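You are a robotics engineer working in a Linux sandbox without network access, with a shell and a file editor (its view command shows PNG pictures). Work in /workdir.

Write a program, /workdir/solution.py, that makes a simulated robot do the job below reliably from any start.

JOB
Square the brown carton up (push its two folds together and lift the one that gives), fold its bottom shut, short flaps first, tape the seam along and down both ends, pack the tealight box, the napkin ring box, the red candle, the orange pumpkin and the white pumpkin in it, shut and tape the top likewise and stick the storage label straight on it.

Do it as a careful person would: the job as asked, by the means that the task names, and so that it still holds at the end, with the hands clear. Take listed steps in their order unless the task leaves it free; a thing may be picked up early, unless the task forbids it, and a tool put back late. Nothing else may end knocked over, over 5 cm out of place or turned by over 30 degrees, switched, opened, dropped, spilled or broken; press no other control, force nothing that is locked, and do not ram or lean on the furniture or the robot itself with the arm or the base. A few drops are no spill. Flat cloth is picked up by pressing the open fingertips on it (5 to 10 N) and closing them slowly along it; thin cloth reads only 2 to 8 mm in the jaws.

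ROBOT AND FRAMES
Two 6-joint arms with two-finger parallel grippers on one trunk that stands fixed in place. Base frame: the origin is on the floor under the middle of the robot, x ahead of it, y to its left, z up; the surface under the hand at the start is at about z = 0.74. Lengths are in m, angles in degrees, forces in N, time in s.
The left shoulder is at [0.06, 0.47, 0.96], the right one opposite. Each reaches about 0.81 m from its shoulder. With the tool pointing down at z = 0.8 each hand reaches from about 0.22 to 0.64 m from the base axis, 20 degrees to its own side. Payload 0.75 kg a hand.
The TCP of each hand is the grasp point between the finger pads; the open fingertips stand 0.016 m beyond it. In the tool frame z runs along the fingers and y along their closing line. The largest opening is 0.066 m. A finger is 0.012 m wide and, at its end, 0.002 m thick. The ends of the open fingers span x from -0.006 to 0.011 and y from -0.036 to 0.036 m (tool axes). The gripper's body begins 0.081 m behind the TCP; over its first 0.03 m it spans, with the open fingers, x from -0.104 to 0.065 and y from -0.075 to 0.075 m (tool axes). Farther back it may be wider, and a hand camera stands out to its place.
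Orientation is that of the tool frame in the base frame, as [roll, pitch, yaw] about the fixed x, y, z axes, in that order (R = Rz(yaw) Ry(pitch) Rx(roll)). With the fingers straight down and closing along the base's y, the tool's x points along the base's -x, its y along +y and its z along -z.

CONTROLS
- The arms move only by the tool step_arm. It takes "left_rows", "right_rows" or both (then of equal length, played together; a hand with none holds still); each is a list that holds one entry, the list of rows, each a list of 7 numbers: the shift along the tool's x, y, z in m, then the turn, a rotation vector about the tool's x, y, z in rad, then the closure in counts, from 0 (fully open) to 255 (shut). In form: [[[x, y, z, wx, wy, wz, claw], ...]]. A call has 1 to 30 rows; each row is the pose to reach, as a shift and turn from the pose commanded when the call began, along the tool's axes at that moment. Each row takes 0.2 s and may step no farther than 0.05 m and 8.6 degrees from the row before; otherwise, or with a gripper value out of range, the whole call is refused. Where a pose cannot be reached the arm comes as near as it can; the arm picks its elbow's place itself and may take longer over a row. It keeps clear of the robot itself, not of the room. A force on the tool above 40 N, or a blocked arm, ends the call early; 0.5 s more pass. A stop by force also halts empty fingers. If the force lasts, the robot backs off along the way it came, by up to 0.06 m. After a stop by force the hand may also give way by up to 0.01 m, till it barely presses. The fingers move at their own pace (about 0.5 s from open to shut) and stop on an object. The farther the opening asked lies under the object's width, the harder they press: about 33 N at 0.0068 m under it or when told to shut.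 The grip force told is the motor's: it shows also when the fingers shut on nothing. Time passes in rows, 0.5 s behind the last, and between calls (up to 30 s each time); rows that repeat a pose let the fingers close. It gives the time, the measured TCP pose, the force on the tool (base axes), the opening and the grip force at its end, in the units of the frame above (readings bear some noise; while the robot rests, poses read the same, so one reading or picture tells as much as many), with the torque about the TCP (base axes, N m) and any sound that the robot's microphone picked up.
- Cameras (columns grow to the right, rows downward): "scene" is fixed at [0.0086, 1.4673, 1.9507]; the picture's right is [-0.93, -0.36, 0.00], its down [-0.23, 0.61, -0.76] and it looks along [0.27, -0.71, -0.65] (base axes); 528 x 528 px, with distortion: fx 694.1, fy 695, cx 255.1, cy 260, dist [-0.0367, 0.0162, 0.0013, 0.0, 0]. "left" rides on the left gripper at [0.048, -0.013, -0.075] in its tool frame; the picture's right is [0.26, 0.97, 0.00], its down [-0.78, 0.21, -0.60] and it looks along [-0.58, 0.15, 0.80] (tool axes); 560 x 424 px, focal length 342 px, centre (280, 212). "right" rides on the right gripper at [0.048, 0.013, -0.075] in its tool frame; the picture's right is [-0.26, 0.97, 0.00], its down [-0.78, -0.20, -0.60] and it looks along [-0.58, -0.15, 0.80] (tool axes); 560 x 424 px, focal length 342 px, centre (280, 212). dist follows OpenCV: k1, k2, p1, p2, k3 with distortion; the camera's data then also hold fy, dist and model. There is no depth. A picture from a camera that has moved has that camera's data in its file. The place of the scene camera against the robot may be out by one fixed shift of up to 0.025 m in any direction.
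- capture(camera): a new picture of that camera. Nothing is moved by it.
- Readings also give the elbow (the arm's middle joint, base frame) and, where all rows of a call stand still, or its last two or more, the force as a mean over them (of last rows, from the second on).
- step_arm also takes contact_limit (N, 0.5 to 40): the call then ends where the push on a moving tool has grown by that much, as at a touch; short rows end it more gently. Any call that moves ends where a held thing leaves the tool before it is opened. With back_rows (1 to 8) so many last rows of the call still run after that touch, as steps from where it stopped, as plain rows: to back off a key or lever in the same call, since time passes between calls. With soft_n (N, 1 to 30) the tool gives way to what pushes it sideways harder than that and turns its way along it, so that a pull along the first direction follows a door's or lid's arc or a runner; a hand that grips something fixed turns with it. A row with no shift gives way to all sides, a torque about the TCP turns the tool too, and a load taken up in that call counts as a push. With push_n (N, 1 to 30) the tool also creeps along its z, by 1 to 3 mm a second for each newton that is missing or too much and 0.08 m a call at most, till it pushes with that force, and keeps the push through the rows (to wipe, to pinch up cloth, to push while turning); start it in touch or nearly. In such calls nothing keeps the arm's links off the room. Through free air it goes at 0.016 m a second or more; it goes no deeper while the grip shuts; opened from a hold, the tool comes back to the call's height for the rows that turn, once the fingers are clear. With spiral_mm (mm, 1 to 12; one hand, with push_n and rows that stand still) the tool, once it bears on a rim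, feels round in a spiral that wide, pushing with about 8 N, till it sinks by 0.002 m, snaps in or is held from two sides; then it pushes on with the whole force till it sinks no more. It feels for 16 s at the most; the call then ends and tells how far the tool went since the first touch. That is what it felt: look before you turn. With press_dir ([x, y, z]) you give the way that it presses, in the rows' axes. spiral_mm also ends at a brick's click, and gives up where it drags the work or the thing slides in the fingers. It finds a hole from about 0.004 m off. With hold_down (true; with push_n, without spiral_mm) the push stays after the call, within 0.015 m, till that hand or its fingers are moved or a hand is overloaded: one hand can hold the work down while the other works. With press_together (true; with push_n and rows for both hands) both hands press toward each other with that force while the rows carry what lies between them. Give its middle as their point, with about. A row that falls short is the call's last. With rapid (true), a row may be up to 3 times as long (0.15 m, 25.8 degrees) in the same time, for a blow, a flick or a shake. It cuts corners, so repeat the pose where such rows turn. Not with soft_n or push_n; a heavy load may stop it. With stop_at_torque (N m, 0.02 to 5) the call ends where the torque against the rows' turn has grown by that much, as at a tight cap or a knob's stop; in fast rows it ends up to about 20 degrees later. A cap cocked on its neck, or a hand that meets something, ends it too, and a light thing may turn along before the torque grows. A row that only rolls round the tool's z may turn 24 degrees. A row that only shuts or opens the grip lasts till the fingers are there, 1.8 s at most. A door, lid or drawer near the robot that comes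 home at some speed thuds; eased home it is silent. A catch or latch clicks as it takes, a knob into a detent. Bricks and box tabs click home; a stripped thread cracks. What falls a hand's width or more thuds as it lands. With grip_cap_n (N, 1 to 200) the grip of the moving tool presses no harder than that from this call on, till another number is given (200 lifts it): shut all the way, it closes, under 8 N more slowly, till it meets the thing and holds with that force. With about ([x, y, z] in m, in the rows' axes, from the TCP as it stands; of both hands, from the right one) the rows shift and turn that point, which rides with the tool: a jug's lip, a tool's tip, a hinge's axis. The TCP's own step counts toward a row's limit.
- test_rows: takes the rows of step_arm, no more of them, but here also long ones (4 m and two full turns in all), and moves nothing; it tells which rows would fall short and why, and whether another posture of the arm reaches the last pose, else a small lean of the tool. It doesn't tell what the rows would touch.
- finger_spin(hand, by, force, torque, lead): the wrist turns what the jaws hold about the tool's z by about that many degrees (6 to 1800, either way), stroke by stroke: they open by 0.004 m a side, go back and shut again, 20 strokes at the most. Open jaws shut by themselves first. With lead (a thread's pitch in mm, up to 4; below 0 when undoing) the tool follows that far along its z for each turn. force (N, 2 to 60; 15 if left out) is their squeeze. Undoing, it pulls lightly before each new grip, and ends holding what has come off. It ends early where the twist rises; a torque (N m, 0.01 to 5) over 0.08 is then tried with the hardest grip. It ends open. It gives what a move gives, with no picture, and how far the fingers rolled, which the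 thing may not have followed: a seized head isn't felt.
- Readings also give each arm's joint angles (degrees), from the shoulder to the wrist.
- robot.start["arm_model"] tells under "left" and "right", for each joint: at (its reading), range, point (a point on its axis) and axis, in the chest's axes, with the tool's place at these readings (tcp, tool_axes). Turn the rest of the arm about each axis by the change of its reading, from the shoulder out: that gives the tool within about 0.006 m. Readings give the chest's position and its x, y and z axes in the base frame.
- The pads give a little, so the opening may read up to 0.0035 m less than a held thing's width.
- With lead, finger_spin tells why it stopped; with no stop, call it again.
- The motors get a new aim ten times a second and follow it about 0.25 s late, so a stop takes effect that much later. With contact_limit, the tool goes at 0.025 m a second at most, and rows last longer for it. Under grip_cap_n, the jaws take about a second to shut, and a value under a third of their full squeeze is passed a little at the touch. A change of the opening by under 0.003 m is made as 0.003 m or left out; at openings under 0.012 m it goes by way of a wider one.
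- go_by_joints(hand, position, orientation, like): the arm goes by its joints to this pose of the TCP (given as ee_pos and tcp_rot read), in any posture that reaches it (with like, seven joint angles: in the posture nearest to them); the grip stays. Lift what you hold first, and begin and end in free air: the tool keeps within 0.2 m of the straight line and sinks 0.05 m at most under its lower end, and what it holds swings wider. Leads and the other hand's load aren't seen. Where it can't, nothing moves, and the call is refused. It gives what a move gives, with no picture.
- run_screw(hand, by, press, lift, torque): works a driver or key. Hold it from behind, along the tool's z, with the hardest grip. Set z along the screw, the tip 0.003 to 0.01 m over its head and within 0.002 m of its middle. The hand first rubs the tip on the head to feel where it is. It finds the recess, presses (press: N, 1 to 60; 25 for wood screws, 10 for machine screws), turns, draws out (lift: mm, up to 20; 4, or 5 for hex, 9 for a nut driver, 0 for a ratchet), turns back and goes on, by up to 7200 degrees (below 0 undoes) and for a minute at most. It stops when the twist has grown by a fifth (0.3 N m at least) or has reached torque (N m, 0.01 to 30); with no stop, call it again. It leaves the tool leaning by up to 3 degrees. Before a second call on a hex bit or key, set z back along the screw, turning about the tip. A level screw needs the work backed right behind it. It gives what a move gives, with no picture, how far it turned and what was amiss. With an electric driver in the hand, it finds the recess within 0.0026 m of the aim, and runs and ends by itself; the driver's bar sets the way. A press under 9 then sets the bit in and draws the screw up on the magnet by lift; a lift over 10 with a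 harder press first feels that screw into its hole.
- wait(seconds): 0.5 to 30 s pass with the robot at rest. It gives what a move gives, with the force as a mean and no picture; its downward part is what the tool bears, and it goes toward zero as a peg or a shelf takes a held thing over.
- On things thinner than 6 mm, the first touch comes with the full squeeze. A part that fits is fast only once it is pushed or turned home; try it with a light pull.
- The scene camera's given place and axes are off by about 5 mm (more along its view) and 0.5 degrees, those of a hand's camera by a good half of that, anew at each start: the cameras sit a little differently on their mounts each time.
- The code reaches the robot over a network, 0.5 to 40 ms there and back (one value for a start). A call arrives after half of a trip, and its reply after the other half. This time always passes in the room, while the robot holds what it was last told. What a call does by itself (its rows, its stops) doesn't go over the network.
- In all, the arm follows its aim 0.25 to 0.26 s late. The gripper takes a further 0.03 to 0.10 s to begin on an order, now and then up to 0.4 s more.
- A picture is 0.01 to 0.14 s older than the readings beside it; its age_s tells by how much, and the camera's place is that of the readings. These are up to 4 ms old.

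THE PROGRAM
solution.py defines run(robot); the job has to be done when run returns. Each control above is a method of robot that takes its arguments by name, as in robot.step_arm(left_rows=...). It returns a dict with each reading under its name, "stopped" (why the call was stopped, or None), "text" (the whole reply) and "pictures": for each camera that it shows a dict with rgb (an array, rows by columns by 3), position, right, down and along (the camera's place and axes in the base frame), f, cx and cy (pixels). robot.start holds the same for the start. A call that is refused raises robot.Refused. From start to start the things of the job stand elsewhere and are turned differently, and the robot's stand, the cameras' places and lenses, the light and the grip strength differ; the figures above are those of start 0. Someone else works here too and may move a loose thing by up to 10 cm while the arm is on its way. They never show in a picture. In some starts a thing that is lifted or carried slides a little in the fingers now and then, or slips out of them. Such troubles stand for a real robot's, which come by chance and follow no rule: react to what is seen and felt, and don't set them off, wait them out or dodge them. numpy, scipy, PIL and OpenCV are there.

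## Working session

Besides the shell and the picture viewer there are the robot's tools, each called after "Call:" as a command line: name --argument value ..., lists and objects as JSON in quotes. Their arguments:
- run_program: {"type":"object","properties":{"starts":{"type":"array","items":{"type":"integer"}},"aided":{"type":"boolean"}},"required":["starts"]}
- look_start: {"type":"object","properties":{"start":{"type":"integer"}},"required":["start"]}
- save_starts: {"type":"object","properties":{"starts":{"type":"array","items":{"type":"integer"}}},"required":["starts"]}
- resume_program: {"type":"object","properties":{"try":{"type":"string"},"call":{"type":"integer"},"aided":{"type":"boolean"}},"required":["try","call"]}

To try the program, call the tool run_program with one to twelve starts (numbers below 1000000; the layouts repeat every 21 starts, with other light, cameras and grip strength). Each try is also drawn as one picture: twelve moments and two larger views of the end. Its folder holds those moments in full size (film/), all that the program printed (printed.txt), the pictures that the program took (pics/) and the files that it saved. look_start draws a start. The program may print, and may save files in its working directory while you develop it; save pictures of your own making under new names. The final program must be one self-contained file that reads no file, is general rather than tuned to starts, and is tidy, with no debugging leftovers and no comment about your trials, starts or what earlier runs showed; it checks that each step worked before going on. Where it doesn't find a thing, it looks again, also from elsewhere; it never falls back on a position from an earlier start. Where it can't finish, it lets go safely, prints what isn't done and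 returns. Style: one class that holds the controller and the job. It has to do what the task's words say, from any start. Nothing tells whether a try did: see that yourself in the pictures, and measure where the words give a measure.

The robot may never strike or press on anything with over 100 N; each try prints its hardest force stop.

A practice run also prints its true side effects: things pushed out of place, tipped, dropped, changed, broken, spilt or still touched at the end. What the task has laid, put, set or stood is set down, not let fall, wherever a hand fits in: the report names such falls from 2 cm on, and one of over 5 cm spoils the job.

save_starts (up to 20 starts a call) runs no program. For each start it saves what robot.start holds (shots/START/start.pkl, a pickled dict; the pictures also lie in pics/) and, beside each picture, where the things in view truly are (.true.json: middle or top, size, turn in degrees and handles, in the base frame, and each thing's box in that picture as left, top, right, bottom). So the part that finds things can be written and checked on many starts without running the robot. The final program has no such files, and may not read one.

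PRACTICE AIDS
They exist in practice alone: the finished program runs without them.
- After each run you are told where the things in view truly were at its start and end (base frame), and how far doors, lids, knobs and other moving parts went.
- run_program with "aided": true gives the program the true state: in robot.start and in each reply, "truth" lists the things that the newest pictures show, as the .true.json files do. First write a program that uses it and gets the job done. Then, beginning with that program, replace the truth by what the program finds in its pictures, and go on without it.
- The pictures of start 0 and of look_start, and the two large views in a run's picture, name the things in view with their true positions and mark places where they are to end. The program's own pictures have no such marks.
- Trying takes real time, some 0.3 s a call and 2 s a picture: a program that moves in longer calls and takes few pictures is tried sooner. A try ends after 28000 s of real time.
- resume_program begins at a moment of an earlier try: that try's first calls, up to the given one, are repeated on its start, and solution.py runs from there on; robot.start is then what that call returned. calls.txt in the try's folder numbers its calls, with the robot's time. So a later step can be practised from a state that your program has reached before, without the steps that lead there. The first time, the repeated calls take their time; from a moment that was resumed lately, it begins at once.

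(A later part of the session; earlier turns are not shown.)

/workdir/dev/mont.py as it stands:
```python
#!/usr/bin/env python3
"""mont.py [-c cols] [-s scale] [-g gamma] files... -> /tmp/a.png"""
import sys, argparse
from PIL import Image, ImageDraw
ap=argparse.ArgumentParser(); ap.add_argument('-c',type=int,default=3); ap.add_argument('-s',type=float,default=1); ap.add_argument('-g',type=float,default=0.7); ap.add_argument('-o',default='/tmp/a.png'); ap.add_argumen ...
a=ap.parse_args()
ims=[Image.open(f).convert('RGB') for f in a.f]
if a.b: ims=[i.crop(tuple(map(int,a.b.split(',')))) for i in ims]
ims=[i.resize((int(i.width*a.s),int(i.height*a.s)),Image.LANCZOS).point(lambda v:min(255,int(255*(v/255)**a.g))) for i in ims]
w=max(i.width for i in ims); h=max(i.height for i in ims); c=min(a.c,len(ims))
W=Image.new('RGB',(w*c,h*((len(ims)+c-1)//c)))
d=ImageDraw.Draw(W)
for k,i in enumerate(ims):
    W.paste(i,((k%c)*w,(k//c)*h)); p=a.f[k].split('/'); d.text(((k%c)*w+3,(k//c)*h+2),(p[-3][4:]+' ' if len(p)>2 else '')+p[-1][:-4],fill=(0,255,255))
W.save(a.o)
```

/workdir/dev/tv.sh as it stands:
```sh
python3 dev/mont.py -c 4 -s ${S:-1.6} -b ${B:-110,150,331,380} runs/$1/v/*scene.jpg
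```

Call:
resume_program --try "035_start5" --call 60 --aided true

```text
start 5: the program ran to its end; ended at 108 s after 37 calls; force stops 0; side effects: decor label on the floor; decor carton front top is still touched; picture: runs/036_start5/film.png
truly, at the start (base frame, m): brown carton middle [0.45, -0.015, 0.742], turned -90.0 degrees; tealight box middle [0.5, 0.196, 0.758], turned 86.0 degrees; brown carton inside top [0.4, -0.015, 0.828], turned -90.0 degrees; napkin ring box middle [0.525, 0.389, 0.76], turned -142.0 degrees; red candle middle [0.638, 0.074, 0.761], turned 150.0 degrees; orange pumpkin middle [0.412, 0.186, 0.762], turned -51.0 degrees; white pumpkin middle [0.377, 0.388, 0.762], turned 151.0 degrees; storage label middle [0.675, -0.44, 0.815], turned -90.0 degrees; brown carton back bottom flap middle [0.351, -0.185, 0.752], turned to 0.0 degrees (shut 90.0, open 0.0); brown carton front bottom flap middle [0.351, -0.015, 0.742], turned to 0.0 degrees (shut 90.0, open 0.0); brown carton right bottom flap middle [0.355, -0.22, 0.745], turned to -0.0 degrees (shut 90.0, open 0.0); brown carton left bottom flap middle [0.355, 0.02, 0.749], turned to 0.0 degrees (shut 90.0, open 0.0); brown carton back wall middle [0.45, -0.185, 0.752], turned to 178.0 degrees (shut 90.0, open 0.0); brown carton left wall middle [0.45, 0.02, 0.749], turned to 2.0 degrees (shut 90.0, open 0.0); brown carton right wall middle [0.45, -0.22, 0.745], turned to 2.0 degrees (shut 90.0, open 0.0); brown carton back top flap middle [0.549, -0.185, 0.752], turned to 0.0 degrees (shut 90.0, open 0.0)
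truly, at the end (base frame, m): brown carton middle [0.315, -0.333, 0.81], turned 61.0 degrees; tealight box middle [0.5, 0.196, 0.758], turned 86.0 degrees; brown carton inside top [0.375, -0.343, 0.889], turned 61.0 degrees; napkin ring box middle [0.525, 0.389, 0.76], turned -142.0 degrees; red candle middle [0.638, 0.074, 0.761], turned 150.0 degrees; orange pumpkin middle [0.412, 0.186, 0.762], turned -51.0 degrees; white pumpkin middle [0.377, 0.388, 0.762], turned 151.0 degrees; storage label middle [0.265, -0.054, 0.031], turned -150.0 degrees; brown carton back bottom flap middle [0.484, -0.237, 0.777], turned to -0.9 degrees (shut 90.0, open 0.0); brown carton back wall middle [0.399, -0.187, 0.785], turned to 175.2 degrees (shut 90.0, open 0.0); brown carton front bottom flap middle [0.4, -0.383, 0.803], turned to 1.4 degrees (shut 90.0, open 0.0); brown carton left bottom flap middle [0.382, -0.409, 0.822], turned to -1.0 degrees (shut 90.0, open 0.0); red tape gun middle [0.429, -0.456, 0.769], turned 10.0 degrees; label feeder middle [0.701, -0.44, 0.777], turned -90.0 degrees; brown carton left wall middle [0.3, -0.361, 0.829], turned to 4.8 degrees (shut 90.0, open 0.0); brown carton back top flap middle [0.314, -0.137, 0.793], turned to 0.0 degrees (shut 90.0, open 0.0)
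truly, parts that move: brown carton back bottom flap turns from 90 (shut) to 0 (open) degrees: 0 at the start, -1.2 to 0 on the way, -0.9 at the end; brown carton front bottom flap turns from 90 (shut) to 0 (open) degrees: 0 at the start, 0 to 1.5 on the way, 1.4 at the end; brown carton right bottom flap turns from 90 (shut) to 0 (open) degrees: -0 at the start, -0 to 1.6 on the way, 1.5 at the end; brown carton left bottom flap turns from 90 (shut) to 0 (open) degrees: 0 at the start, -1.1 to 0 on the way, -1 at the end; brown carton back wall turns from 90 (shut) to 0 (open) degrees: 178 at the start, 173.4 to 178 on the way, 175.2 at the end; brown carton left wall turns from 90 (shut) to 0 (open) degrees: 2 at the start, 2 to 6.6 on the way, 4.8 at the end; brown carton right wall turns from 90 (shut) to 0 (open) degrees: 2 at the start, 2 to 6.6 on the way, 4.5 at the end; brown carton back top flap turns from 90 (shut) to 0 (open) degrees: 0 at the start, 0 to 0.2 on the way, 0 at the end
resumed 60 70.9 70.9
[63 76s] over [0.542, -0.18, 0.881] 0.0 35 [0.851, 0.91] [1.9 0.8 0.6] 0.0001
[65 78s] low [0.542, -0.18, 0.799] 0.0 36 [0.769, 0.83] [-1.7 -1.1 -1.6] 0.0001
[67 80s] touch [0.544, -0.181, 0.782] 0.0 33 [0.753, 0.811] [1.8 0.7 2.8] 0.0001
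[69 81s] more [0.543, -0.182, 0.771] -1.0 13 [0.753, 0.788] [-0.  -0.2  1.6] 0.0001
[71 82s] down [0.543, -0.181, 0.765] -1.0 4 [0.751, 0.779] [0.8 0.4 5.6] 0.0001
[73 83s] open [0.544, -0.184, 0.763] 0.0 0 [0.753, 0.773] [0.2 0.2 2.3] 0.0171
[75 85s] out [0.546, -0.219, 0.767] -6.0 0 [0.753, 0.782] [3.2 1.7 3. ] 0.0171
[77] !! step_arm None ['heard: thud, thud']
[82 92s] -0.175 [0.265, -0.054, 0.031] -150.0 148 [0.0, 0.063] [-0.7 -0.2 -2.8] 0.0
[87 97s] -0.14 [0.265, -0.054, 0.031] -150.0 148 [0.0, 0.063] [-0.8 -0.4  4.1] 0.0
[92 102s] -0.21 [0.265, -0.054, 0.031] -150.0 148 [0.0, 0.063] [0.4 0.2 3.6] 0.0
[97 108s] drag [0.265, -0.054, 0.031] -150.0 148 [0.0, 0.063] [-0.7 -0.6  2.5] 0.0
[97 108s]  bbf=-0.9 fbf=1.4 lbf=-1.0 lw=4.8 C(315 -333 810 y61 t15) |l e1,0,1 F1.6,-1.3,8 w65.9 |r e2,-2,0 F-0.7,-0.6,3 w0.0
```

```bash
cd /workdir && B=200,200,400,380 S=2 sh dev/tv.sh 036_start5
```

```text
(no output)
```

View /tmp/a.png

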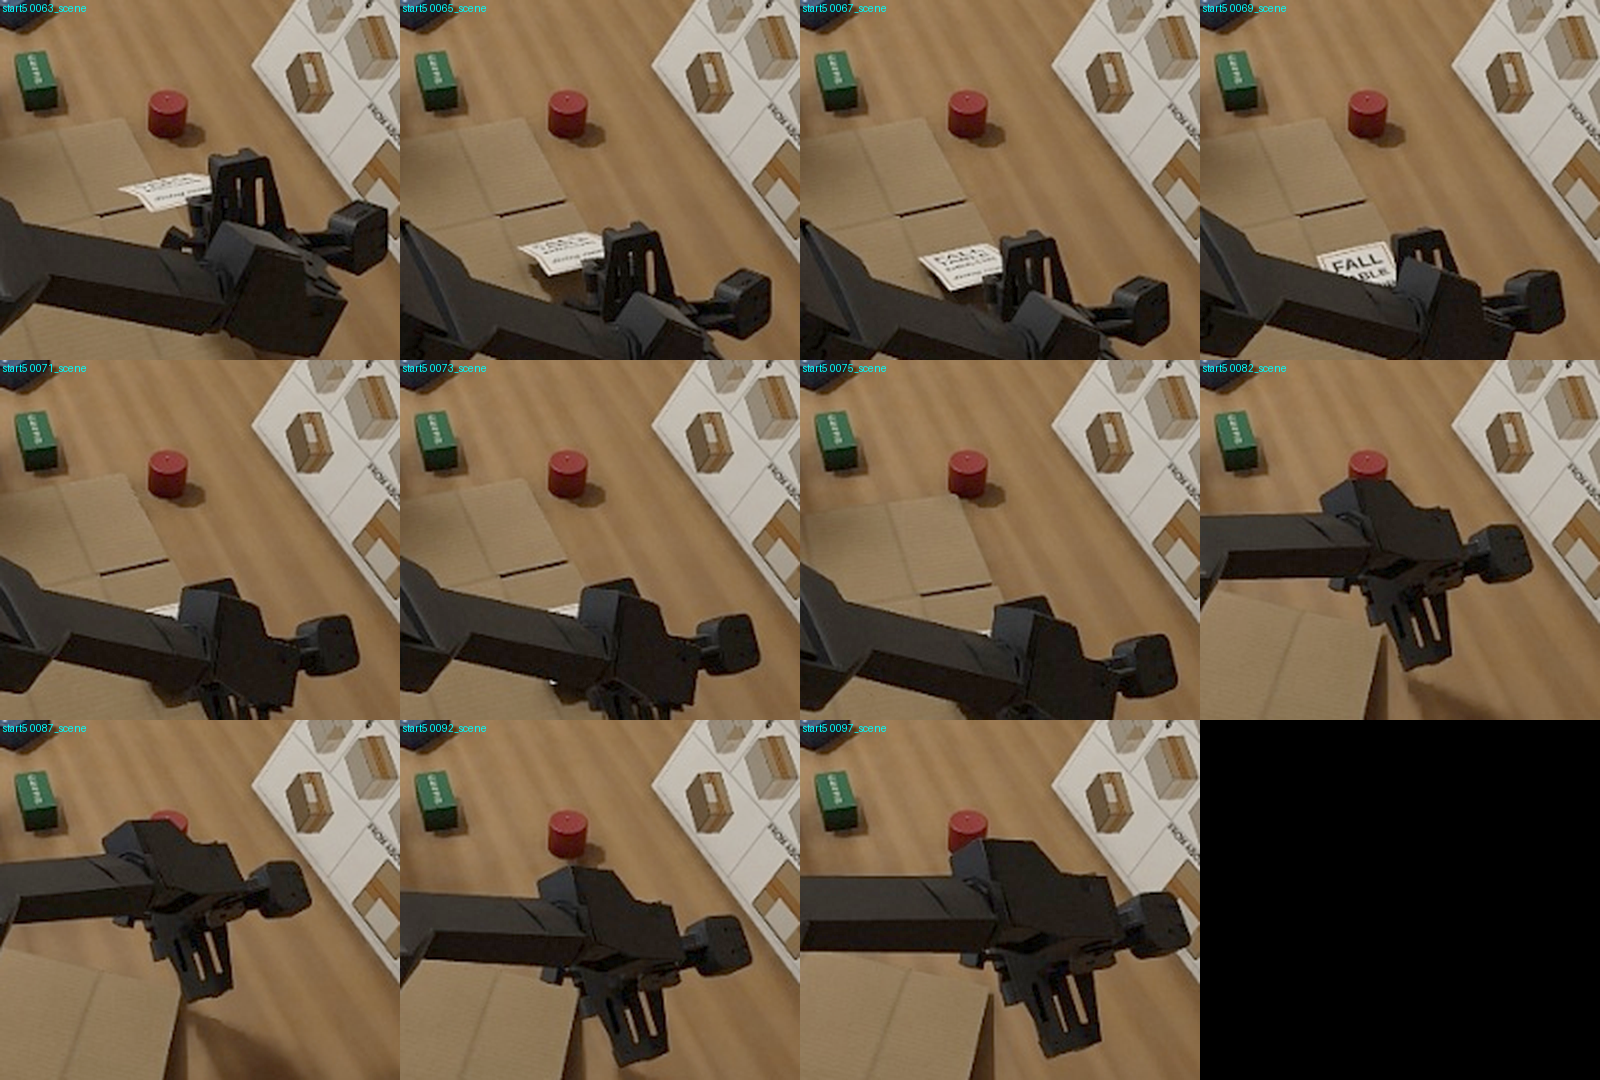

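```bash
cd /workdir; ls; ls src dev; ls runs | tail -20
```

```text
dev
pics
runs
shots
solution.py
src
start0
dev:
__pycache__
ba0.py
ba1.py
build.py
design_survey.py
dry.py
geo.py
h.py
job.py
kin.py
mont.py
tv.sh
x_long.py
x_stand.py

src:
00_head.py
10_ctrl.py
20_calib.py
30_see.py
017_start5
018_start5
019_start5
020_start5
021_start5
022_start5
023_start5
024_start5
025_start5
026_start5
027_start5
028_start5
029_start5
030_start5
031_start5
032_start5
033_start5
034_start5
035_start5
036_start5
```

```bash
cd /workdir; cat src/00_head.py src/10_ctrl.py
```

```text
"""Erect, tape, pack, close and label a carton with two arms."""
import itertools
from types import SimpleNamespace

import cv2
import numpy as np
from scipy import ndimage, optimize
from scipy.spatial.transform import Rotation

HANDS = ("left", "right")
SIDE = {"left": -1.0, "right": 1.0}
TABLE = 0.74
X, Y, Z = np.eye(3)

# The arms: links, joint ranges and how their soft servos trail a command.
SHOULDER = {"left": np.array([0.06, 0.47, 0.96]), "right": np.array([0.06, -0.47, 0.96])}
UPPER_ARM = np.array([0.0595, 0.0, 0.3])
FOREARM = 0.3
WRIST_TO_TCP = 0.1997
TIP = 0.016
JOINT_RANGE = np.radians([[-175, 175], [-104, 70], [2, 178], [-175, 175], [-105, 126], [-175, 175]])
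STIFFNESS = np.array([43.0, 265.0, 227.0, 78.0, 37.0, 10.4])
SAG_PER_NM = np.radians([0.0, 0.149, 0.156, 0.65, 0.3, 2.8])
FRICTION = np.radians([0.1, 0.116, 0.42, 0.12, 0.19, 0.2])
FRICTION_PER_NM = np.radians([0.0, 0.093, 0.0, 0.0, 0.0, 0.0])
ROW_TIME = 0.2
OPEN, SHUT = 0, 255

# The hand behind its fingers, as blocks in the tool frame: rail, two cameras and wrist.
HAND_BLOCKS = [((-0.02, -0.077, -0.095), (0.02, 0.077, -0.07)), ((0.02, -0.03, -0.1), (0.065, 0.03, -0.07)),
               ((-0.115, -0.03, -0.135), (-0.02, 0.03, -0.088)), ((-0.04, -0.04, -0.23), (0.04, 0.04, -0.095))]

# The carton: from its middle to the long and short walls and to their creases; its flaps and card.
HALF = (0.087, 0.122)
CREASE = (0.056, 0.052)
FLAP = 0.0855
CARD = 0.004

# Joint angles (degrees) from which each hand looks over the table.
SURVEY = [(20, 5, 95, 0, 95, 20), (0, 15, 100, 65, 75, 20), (25, 30, 50, 50, 70, 105), (45, 10, 65, 10, 85, 140),
          (45, 10, 90, -25, 115, -35), (30, 25, 60, -35, 100, -55), (50, 15, 80, -55, 55, -100),
          (35, -10, 120, -50, 75, -80), (35, -15, 105, 5, 105, -10)]


class Unfinished(Exception):
    """A step of the job could not be done."""


def unit(v):
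    v = np.asarray(v, float)
    return v / np.linalg.norm(v, axis=-1, keepdims=True)


def turn(axis, degrees):
    """Rotation matrix about an axis."""
    return cv2.Rodrigues(np.asarray(axis, float) * np.radians(degrees))[0]


def pose(position=(0, 0, 0), rotation=None):
    out = np.eye(4)
    out[:3, 3] = position
    if rotation is not None:
        out[:3, :3] = rotation
    return out


def inverse(frame):
    return pose(-frame[:3, :3].T @ frame[:3, 3], frame[:3, :3].T)


def apply(frame, points):
    return np.asarray(points, float) @ frame[:3, :3].T + frame[:3, 3]


def rotvec(rotation):
    return Rotation.from_matrix(rotation).as_rotvec()


def blend(a, b, share):
    """The pose a share of the way from a to b."""
    swing = cv2.Rodrigues(rotvec(a[:3, :3].T @ b[:3, :3]) * share)[0]
    return pose(a[:3, 3] + share * (b[:3, 3] - a[:3, 3]), a[:3, :3] @ swing)


def gap(a, b):
    """Distance (m) and angle (degrees) between two poses."""
    return (np.linalg.norm(a[:3, 3] - b[:3, 3]),
            np.degrees(np.linalg.norm(rotvec(a[:3, :3].T @ b[:3, :3]))))


def aim(along, jaws):
    """Tool rotation with the fingers along one direction and closing as nearly as can be along another."""
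    z = unit(along)
    x = unit(np.cross(jaws, z))
    return np.column_stack([x, np.cross(z, x), z])


def at_tip(point, rotation):
    """Tool pose that puts the middle between the fingertips at a point."""
    return pose(np.asarray(point, float) - TIP * rotation[:, 2], rotation)


def arm_chain(hand, q):
    """Points and axes of the six joints, and the tool's pose."""
    s, deg = SIDE[hand], np.degrees(q)
    r1 = turn(Z, s * deg[0])
    r2 = r1 @ turn(Y, deg[1])
    r3 = r2 @ turn(Y, deg[2])
    r4 = r3 @ turn(Z, s * deg[3])
    r5 = r4 @ turn(Y, deg[4])
    shoulder = SHOULDER[hand]
    elbow = shoulder + r2 @ UPPER_ARM
    wrist = elbow + FOREARM * r3[:, 2]
    points = np.array([shoulder, shoulder, elbow, wrist, wrist, wrist])
    axes = np.array([s * Z, r1[:, 1], r1[:, 1], s * r3[:, 2], r4[:, 1], s * r5[:, 2]])
    return points, axes, pose(wrist + WRIST_TO_TCP * r5[:, 2], r5 @ turn(Z, s * deg[5]))


def arm_postures(hand, tool):
    """The two sets of joint angles that give a tool pose, and how far inside its reach the wrist is."""
    s = SIDE[hand]
    w = tool[:3, 3] - WRIST_TO_TCP * tool[:3, 2] - SHOULDER[hand]
    upper, crook = np.linalg.norm(UPPER_ARM), np.arctan2(UPPER_ARM[0], UPPER_ARM[2])
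    bend = np.arccos(np.clip((w @ w - upper ** 2 - FOREARM ** 2) / (2 * upper * FOREARM), -1, 1))
    q1 = np.arctan2(w[1], w[0])
    q2 = (np.arctan2(np.hypot(w[0], w[1]), w[2]) - crook
          - np.arctan2(FOREARM * np.sin(bend), upper + FOREARM * np.cos(bend)))
    q3 = bend + crook
    rest = (turn(Z, np.degrees(q1)) @ turn(Y, np.degrees(q2 + q3))).T @ tool[:3, :3]
    postures = []
    for flip in (1, -1):
        q4 = np.arctan2(flip * rest[1, 2], flip * rest[0, 2])
        q5 = flip * np.arccos(np.clip(rest[2, 2], -1, 1))
        roll = (turn(Z, np.degrees(q4)) @ turn(Y, np.degrees(q5))).T @ rest
        postures.append(np.array([s * q1, q2, q3, s * q4, q5, s * np.arctan2(roll[1, 0], roll[0, 0])]))
    return postures, upper + FOREARM - np.linalg.norm(w)


def nearest_posture(hand, tool, near):
    postures, spare = arm_postures(hand, tool)
    return min(postures, key=lambda q: np.abs(q - near).sum()), spare


def in_range(q, margin=0.0):
    return bool((q > JOINT_RANGE[:, 0] + margin).all() and (q < JOINT_RANGE[:, 1] - margin).all())


def levers(hand, q, point):
    """How a point of the tool moves with each joint."""
    points, axes, tool = arm_chain(hand, q)
    return np.cross(axes, apply(tool, point) - points)


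def weight_torques(hand, q, load=None):
    """Torque of the links' weight, and of a load (mass, place in the tool frame), at each joint."""
    points, axes, tool = arm_chain(hand, q)
    masses = [(0.79, points[1] + 0.69 * (points[2] - points[1]), 2),
              (0.73, points[2] + 0.625 * (points[3] - points[2]), 3),
              (0.75, apply(tool, [-0.008, 0.0, -0.105]), 6)]
    if load is not None:
        masses.append((load[0], apply(tool, load[1]), 6))
    torques = np.zeros(6)
    for mass, place, joints in masses:
        lever = place - points[:joints]
        torques[:joints] += 9.81 * mass * (axes[:joints, 1] * lever[:, 0] - axes[:joints, 0] * lever[:, 1])
    return torques


def camera_mount(hand):
    """Nominal pose of a hand's camera in its tool frame."""
    s = SIDE[hand]
    return pose([0.048, 0.0136 * s, -0.0748], aim([-0.5768, -0.1525 * s, 0.8025], [-0.7757, -0.2057 * s, -0.5966]))


def small_motion(shift, swing):
    return pose(shift, cv2.Rodrigues(np.asarray(swing, float))[0])


def project(view, points):
    """Pixels at which points show in a view, and their depths."""
    local = apply(inverse(view.frame), points)
    depth = local[..., 2]
    flat = local[..., :2] / np.maximum(depth, 1e-3)[..., None]
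    return flat * view.f + view.centre, depth


def sight(view, pixels):
    """Unit rays through pixels, in the camera's axes."""
    flat = (np.asarray(pixels, float) - view.centre) / view.f
    return unit(np.concatenate([flat, np.ones_like(flat[..., :1])], axis=-1))


def on_level(view, pixels, height):
    """Where the rays through pixels meet a level plane."""
    rays = sight(view, pixels) @ view.frame[:3, :3].T
    return view.frame[:3, 3] + rays * ((height - view.frame[2, 3]) / rays[..., 2:])


def block_points(low, high, step=0.008):
    """Points all over the faces of an upright block."""
    grid = np.stack(np.meshgrid(*[np.linspace(a, b, int(np.ceil((b - a) / step)) + 1) for a, b in zip(low, high)]), -1)
    grid = grid.reshape(-1, 3)
    return grid[(np.isclose(grid, low) | np.isclose(grid, high)).any(1)]


def block(frame, low, high):
    """A solid: the frame at its middle and its half sizes."""
    low, high = np.asarray(low, float), np.asarray(high, float)
    return frame @ pose((low + high) / 2), (high - low) / 2


def clearance(points, solids):
    """Least distance from points to solids; below zero where one lies inside."""
    least = np.inf
    for frame, half in solids:
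        beyond = np.abs((points - frame[:3, 3]) @ frame[:3, :3]) - half
        least = min(least, (np.linalg.norm(np.maximum(beyond, 0), axis=1) + np.minimum(beyond.max(1), 0)).min())
    return least


def finger_points(width):
    """Points on the two tapering fingers, in the tool frame."""
    points = []
    for back in np.arange(0, 0.088, 0.004):
        wide, thick = np.interp(back, [0, 0.056], [0.006, 0.027]), np.interp(back, [0, 0.056], [0.003, 0.025])
        points += [(0.002 + a * wide, side * (width / 2 + b * thick), TIP - back)
                   for a in (-1, -0.5, 0, 0.5, 1) for b in (0, 0.5, 1) for side in (-1, 1) if abs(a) == 1 or b != 0.5]
    return np.array(points)


HAND_POINTS = np.vstack([block_points(low, high, 0.011) for low, high in HAND_BLOCKS])


def flap_frame(box, side, angle, end=1):
    """Frame on a flap's crease with z along the flap and x out of its outer face; sides count from +x round z."""
    hinge = [HALF[side % 2], 0, CREASE[side % 2]]
    return box @ pose(rotation=turn(Z, 90 * side) @ turn(X, 90 - 90 * end)) @ pose(hinge, turn(Y, -angle))


def carton_solids(box, upper=(0, 0, 0, 0), lower=(0, 0, 0, 0)):
    """The four walls, four upper and four lower flaps of the standing carton."""
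    solids = [block(box @ pose(rotation=turn(Z, 90 * side)), [HALF[side % 2] - CARD / 2, -HALF[1 - side % 2], -CREASE[side % 2]],
                    [HALF[side % 2] + CARD / 2, HALF[1 - side % 2], CREASE[side % 2]]) for side in range(4)]
    for end, angles in ((1, upper), (-1, lower)):
        solids += [block(flap_frame(box, side, angle, end), [-CARD / 2, 0.003 - HALF[1 - side % 2], 0],
                         [CARD / 2, HALF[1 - side % 2] - 0.003, FLAP]) for side, angle in enumerate(angles)]
    return solids


class CartonPacker:
    """Drives the two arms through the job."""

    def __init__(self, robot):
        self.robot = robot
        self.arms = {}
        for hand in HANDS:
            q = np.radians(np.delete(robot.start[f"{hand}_joint angles"], 2))
            self.arms[hand] = SimpleNamespace(
                read=q, goal=q, asked=q, sent=None, lean=np.zeros(6), trim=np.zeros(6), claw=OPEN, load=None,
                push=np.zeros(3), point=TIP * Z,
                offsets=np.zeros(6), base=np.eye(4), mount=camera_mount(hand), width=0.066, force=np.zeros(3))
        self.note(robot.start)

    # ---------------------------------------------------------------- the controller

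    def note(self, reply):
        """Take over the readings of a reply."""
        self.reply = reply
        for hand, arm in self.arms.items():
            rotation = Rotation.from_euler("xyz", reply[f"{hand}_tcp_rot"], degrees=True).as_matrix()
            told = np.radians(np.delete(reply[f"{hand}_joint angles"], 2))
            fine = nearest_posture(hand, pose(reply[f"{hand}_ee_pos"], rotation), told)[0]
            arm.read = fine if np.abs(fine - told).max() < 0.004 else told
            arm.width = reply[f"{hand}_width"]
            arm.force = np.array(reply[f"{hand}_force"])
        return reply

    def tool_at(self, hand, q):
        """True pose of the tool at these joint readings."""
        arm = self.arms[hand]
        return arm.base @ arm_chain(hand, q + arm.offsets)[2]

    def tool(self, hand):
        return self.tool_at(hand, self.arms[hand].read)

    def goal(self, hand):
        return self.tool_at(hand, self.arms[hand].goal)

    def postures(self, hand, tool, margin=0.03):
        """Joint readings at which the tool truly has a pose."""
        arm = self.arms[hand]
        postures, spare = arm_postures(hand, inverse(arm.base) @ tool)
        return [q - arm.offsets for q in postures if spare > 0.002 and in_range(q - arm.offsets, margin)]

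    def posture(self, hand, tool, near=None):
        near = self.arms[hand].goal if near is None else near
        found = self.postures(hand, tool, 0.01)
        if not found:
            raise Unfinished(f"the {hand} hand cannot reach {np.round(tool[:3, 3], 3)}")
        return min(found, key=lambda q: np.abs(q - near).sum())

    def command(self, hand, q):
        """The pose to ask for so that the soft joints, with their sag and friction, arrive at q."""
        arm = self.arms[hand]
        arm.lean = np.clip(arm.lean + (q - arm.goal) / np.radians(0.08), -1, 1)
        arm.goal = q
        torques = weight_torques(hand, q, arm.load)
        lead = (FRICTION + FRICTION_PER_NM * np.abs(torques)) * arm.lean - SAG_PER_NM * torques
        lead += levers(hand, q, arm.point) @ arm.push / STIFFNESS
        arm.asked = q + lead + arm.trim
        return arm_chain(hand, arm.asked)[2]

    def jump(self, hand, q):
        """Go to a posture by an absolute command, which also pins down what the robot was last told."""
        arm = self.arms[hand]
        arm.trim = np.zeros(6)
        asked = self.command(hand, q)
        self.note(self.robot.go_by_joints(
            hand=hand, position=asked[:3, 3].tolist(), like=np.degrees(np.insert(q, 2, 0)).tolist(),
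            orientation=Rotation.from_matrix(asked[:3, :3]).as_euler("xyz", degrees=True).tolist()))
        arm.sent = asked

    def play(self, tracks, pushes=None, **options):
        """Run joint tracks (hand -> postures, one a row) together; tell whether they ran to their end.

        pushes gives the forces that hands are to exert by the last row, and from then on.
        """
        count = max(len(track) for track in tracks.values())
        ramps = {hand: np.linspace(self.arms[hand].push, (pushes or {}).get(hand, self.arms[hand].push), count + 1)
                 for hand in tracks}
        for first in range(0, count, 30):
            rows = {}
            for hand, track in tracks.items():
                arm = self.arms[hand]
                origin = inverse(arm.sent)
                rows[f"{hand}_rows"] = [[]]
                for k in range(first, min(first + 30, count)):
                    arm.push = ramps[hand][k + 1]
                    arm.sent = self.command(hand, track[min(k, len(track) - 1)])
                    step = origin @ arm.sent
                    rows[f"{hand}_rows"][0].append([*step[:3, 3].tolist(), *rotvec(step[:3, :3]).tolist(), arm.claw])
            reply = self.note(self.robot.step_arm(**rows, rapid=True, **options))
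            if reply["stopped"]:
                for hand in tracks:
                    arm = self.arms[hand]
                    arm.goal, arm.lean, arm.push = arm.read, np.zeros(6), np.zeros(3)
                    arm.asked, arm.sent = arm.read, arm_chain(hand, arm.read)[2]
                return False
        return True

    def track(self, paths, speed, spin):
        """Joint tracks that lead the tools along straight lines through their poses, in step with each other."""
        last = {hand: self.goal(hand) for hand in paths}
        tracks = {hand: [self.arms[hand].goal] for hand in paths}
        for k in range(max(len(path) for path in paths.values())):
            ends = {hand: path[min(k, len(path) - 1)] for hand, path in paths.items()}
            time = ROW_TIME
            for hand, end in ends.items():
                distance, angle = gap(last[hand], end)
                swing = np.degrees(np.abs(self.posture(hand, end, tracks[hand][-1]) - tracks[hand][-1]).max())
                time = max(time, distance / speed, angle / spin, swing / 80)
            rows = int(np.ceil(time / ROW_TIME - 1e-6))
            for hand, end in ends.items():
                for row in range(1, rows + 1):
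                    q = self.posture(hand, blend(last[hand], end, row / rows), tracks[hand][-1])
                    if np.abs(q - tracks[hand][-1]).max() > 1.0:
                        raise Unfinished(f"the {hand} wrist cannot follow the way to {np.round(end[:3, 3], 3)}")
                    tracks[hand].append(q)
            last = ends
        return {hand: track[1:] for hand, track in tracks.items()}

    def move(self, speed=0.15, spin=50, exact=False, pushes=None, **paths):
        """Move hands through true tool poses, as in move(left=pose, right=[pose, pose])."""
        paths = {hand: [path] if isinstance(path, np.ndarray) else list(path) for hand, path in paths.items()}
        done = self.play(self.track(paths, speed, spin), pushes)
        if done and exact:
            self.settle(*paths)
        return done

    def swing(self, **postures):
        """Move hands through free air by turning their joints evenly to these postures."""
        rows = 1
        for hand, q in postures.items():
            self.arms[hand].trim = np.zeros(6)
            change = np.abs(q - self.arms[hand].goal)
            rows = max(rows, change.sum() / 0.33, change @ [0.6, 0.6, 0.4, 0.15, 0.2, 0.0] / 0.08)
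        shares = np.linspace(0, 1, int(np.ceil(rows)) + 1)[1:, None]
        return self.play({hand: self.arms[hand].goal + shares * (q - self.arms[hand].goal)
                          for hand, q in postures.items()})

    def settle(self, *hands, tolerance=0.0015):
        """In free air, trim the command till the tools are where they are meant to be."""
        for _ in range(3):
            off = [hand for hand in hands if gap(self.tool(hand), self.goal(hand))[0] > tolerance]
            if not off:
                return
            for hand in off:
                arm = self.arms[hand]
                error = arm.goal - arm.read
                arm.trim = arm.trim + np.clip(error, -0.03, 0.03)
                arm.lean = np.clip(arm.lean + error / np.radians(0.15), -1, 1)
            self.play({hand: [self.arms[hand].goal] for hand in off})

    def claw(self, rows=3, cap=None, **closures):
        """Set grippers, as in claw(left=SHUT)."""
        for hand, closure in closures.items():
            self.arms[hand].claw = float(closure)
        options = {} if cap is None else {"grip_cap_n": cap}
        self.play({hand: [self.arms[hand].goal] * rows for hand in closures}, **options)

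    def press(self, rows=3, **forces):
        """Change the forces that hands exert where they are, as in press(left=-5 * Z)."""
        return self.play({hand: [self.arms[hand].goal] * rows for hand in forces}, forces)

    def felt(self, hand):
        """Force on a hand's working point, from how far its joints are pushed off their command."""
        arm = self.arms[hand]
        torques = weight_torques(hand, arm.read, arm.load)
        doubt = FRICTION + FRICTION_PER_NM * np.abs(torques)
        off = (arm.read - arm.asked - SAG_PER_NM * torques) / doubt
        give = levers(hand, arm.read, arm.point) / (STIFFNESS * doubt)[:, None]
        return np.linalg.solve(give.T @ give + np.eye(3) / 15 ** 2, give.T @ off)

    def shifted(self, hand, shift):
        return pose(shift) @ self.goal(hand)

    def leaned(self, hand, tool):
        """A pose with the same fingertip place, leaned toward the shoulder as far as it takes to reach it."""
        tip = apply(tool, TIP * Z)
        axis = unit(np.cross(tool[:3, 2], tip - SHOULDER[hand]))
        for angle in range(0, 60, 2):
            leaning = at_tip(tip, turn(axis, angle) @ tool[:3, :3])
            if arm_postures(hand, leaning)[1] > 0.015:
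                break
        return leaning

    def follow(self, hand, q, path):
        """Postures along a path of poses, beginning with q at the first; None if the arm cannot follow."""
        chain = [q]
        for start, end in zip(path, path[1:]):
            distance, angle = gap(start, end)
            steps = int(max(distance / 0.03, angle / 10)) + 1
            for step in range(1, steps + 1):
                found = [q for q in self.postures(hand, blend(start, end, step / steps))
                         if np.abs(q - chain[-1]).max() < 0.7]
                if not found:
                    return None
                chain.append(found[0])
        return chain

    def posture_for(self, hand, path):
        """The nearest posture at a path's first pose from which the arm can follow the whole path."""
        found = [q for q in self.postures(hand, path[0]) if self.follow(hand, q, path)]
        if not found:
            raise Unfinished(f"the {hand} hand cannot work at {np.round(path[0][:3, 3], 3)}")
        return min(found, key=lambda q: np.abs(q - self.arms[hand].goal).sum())
```

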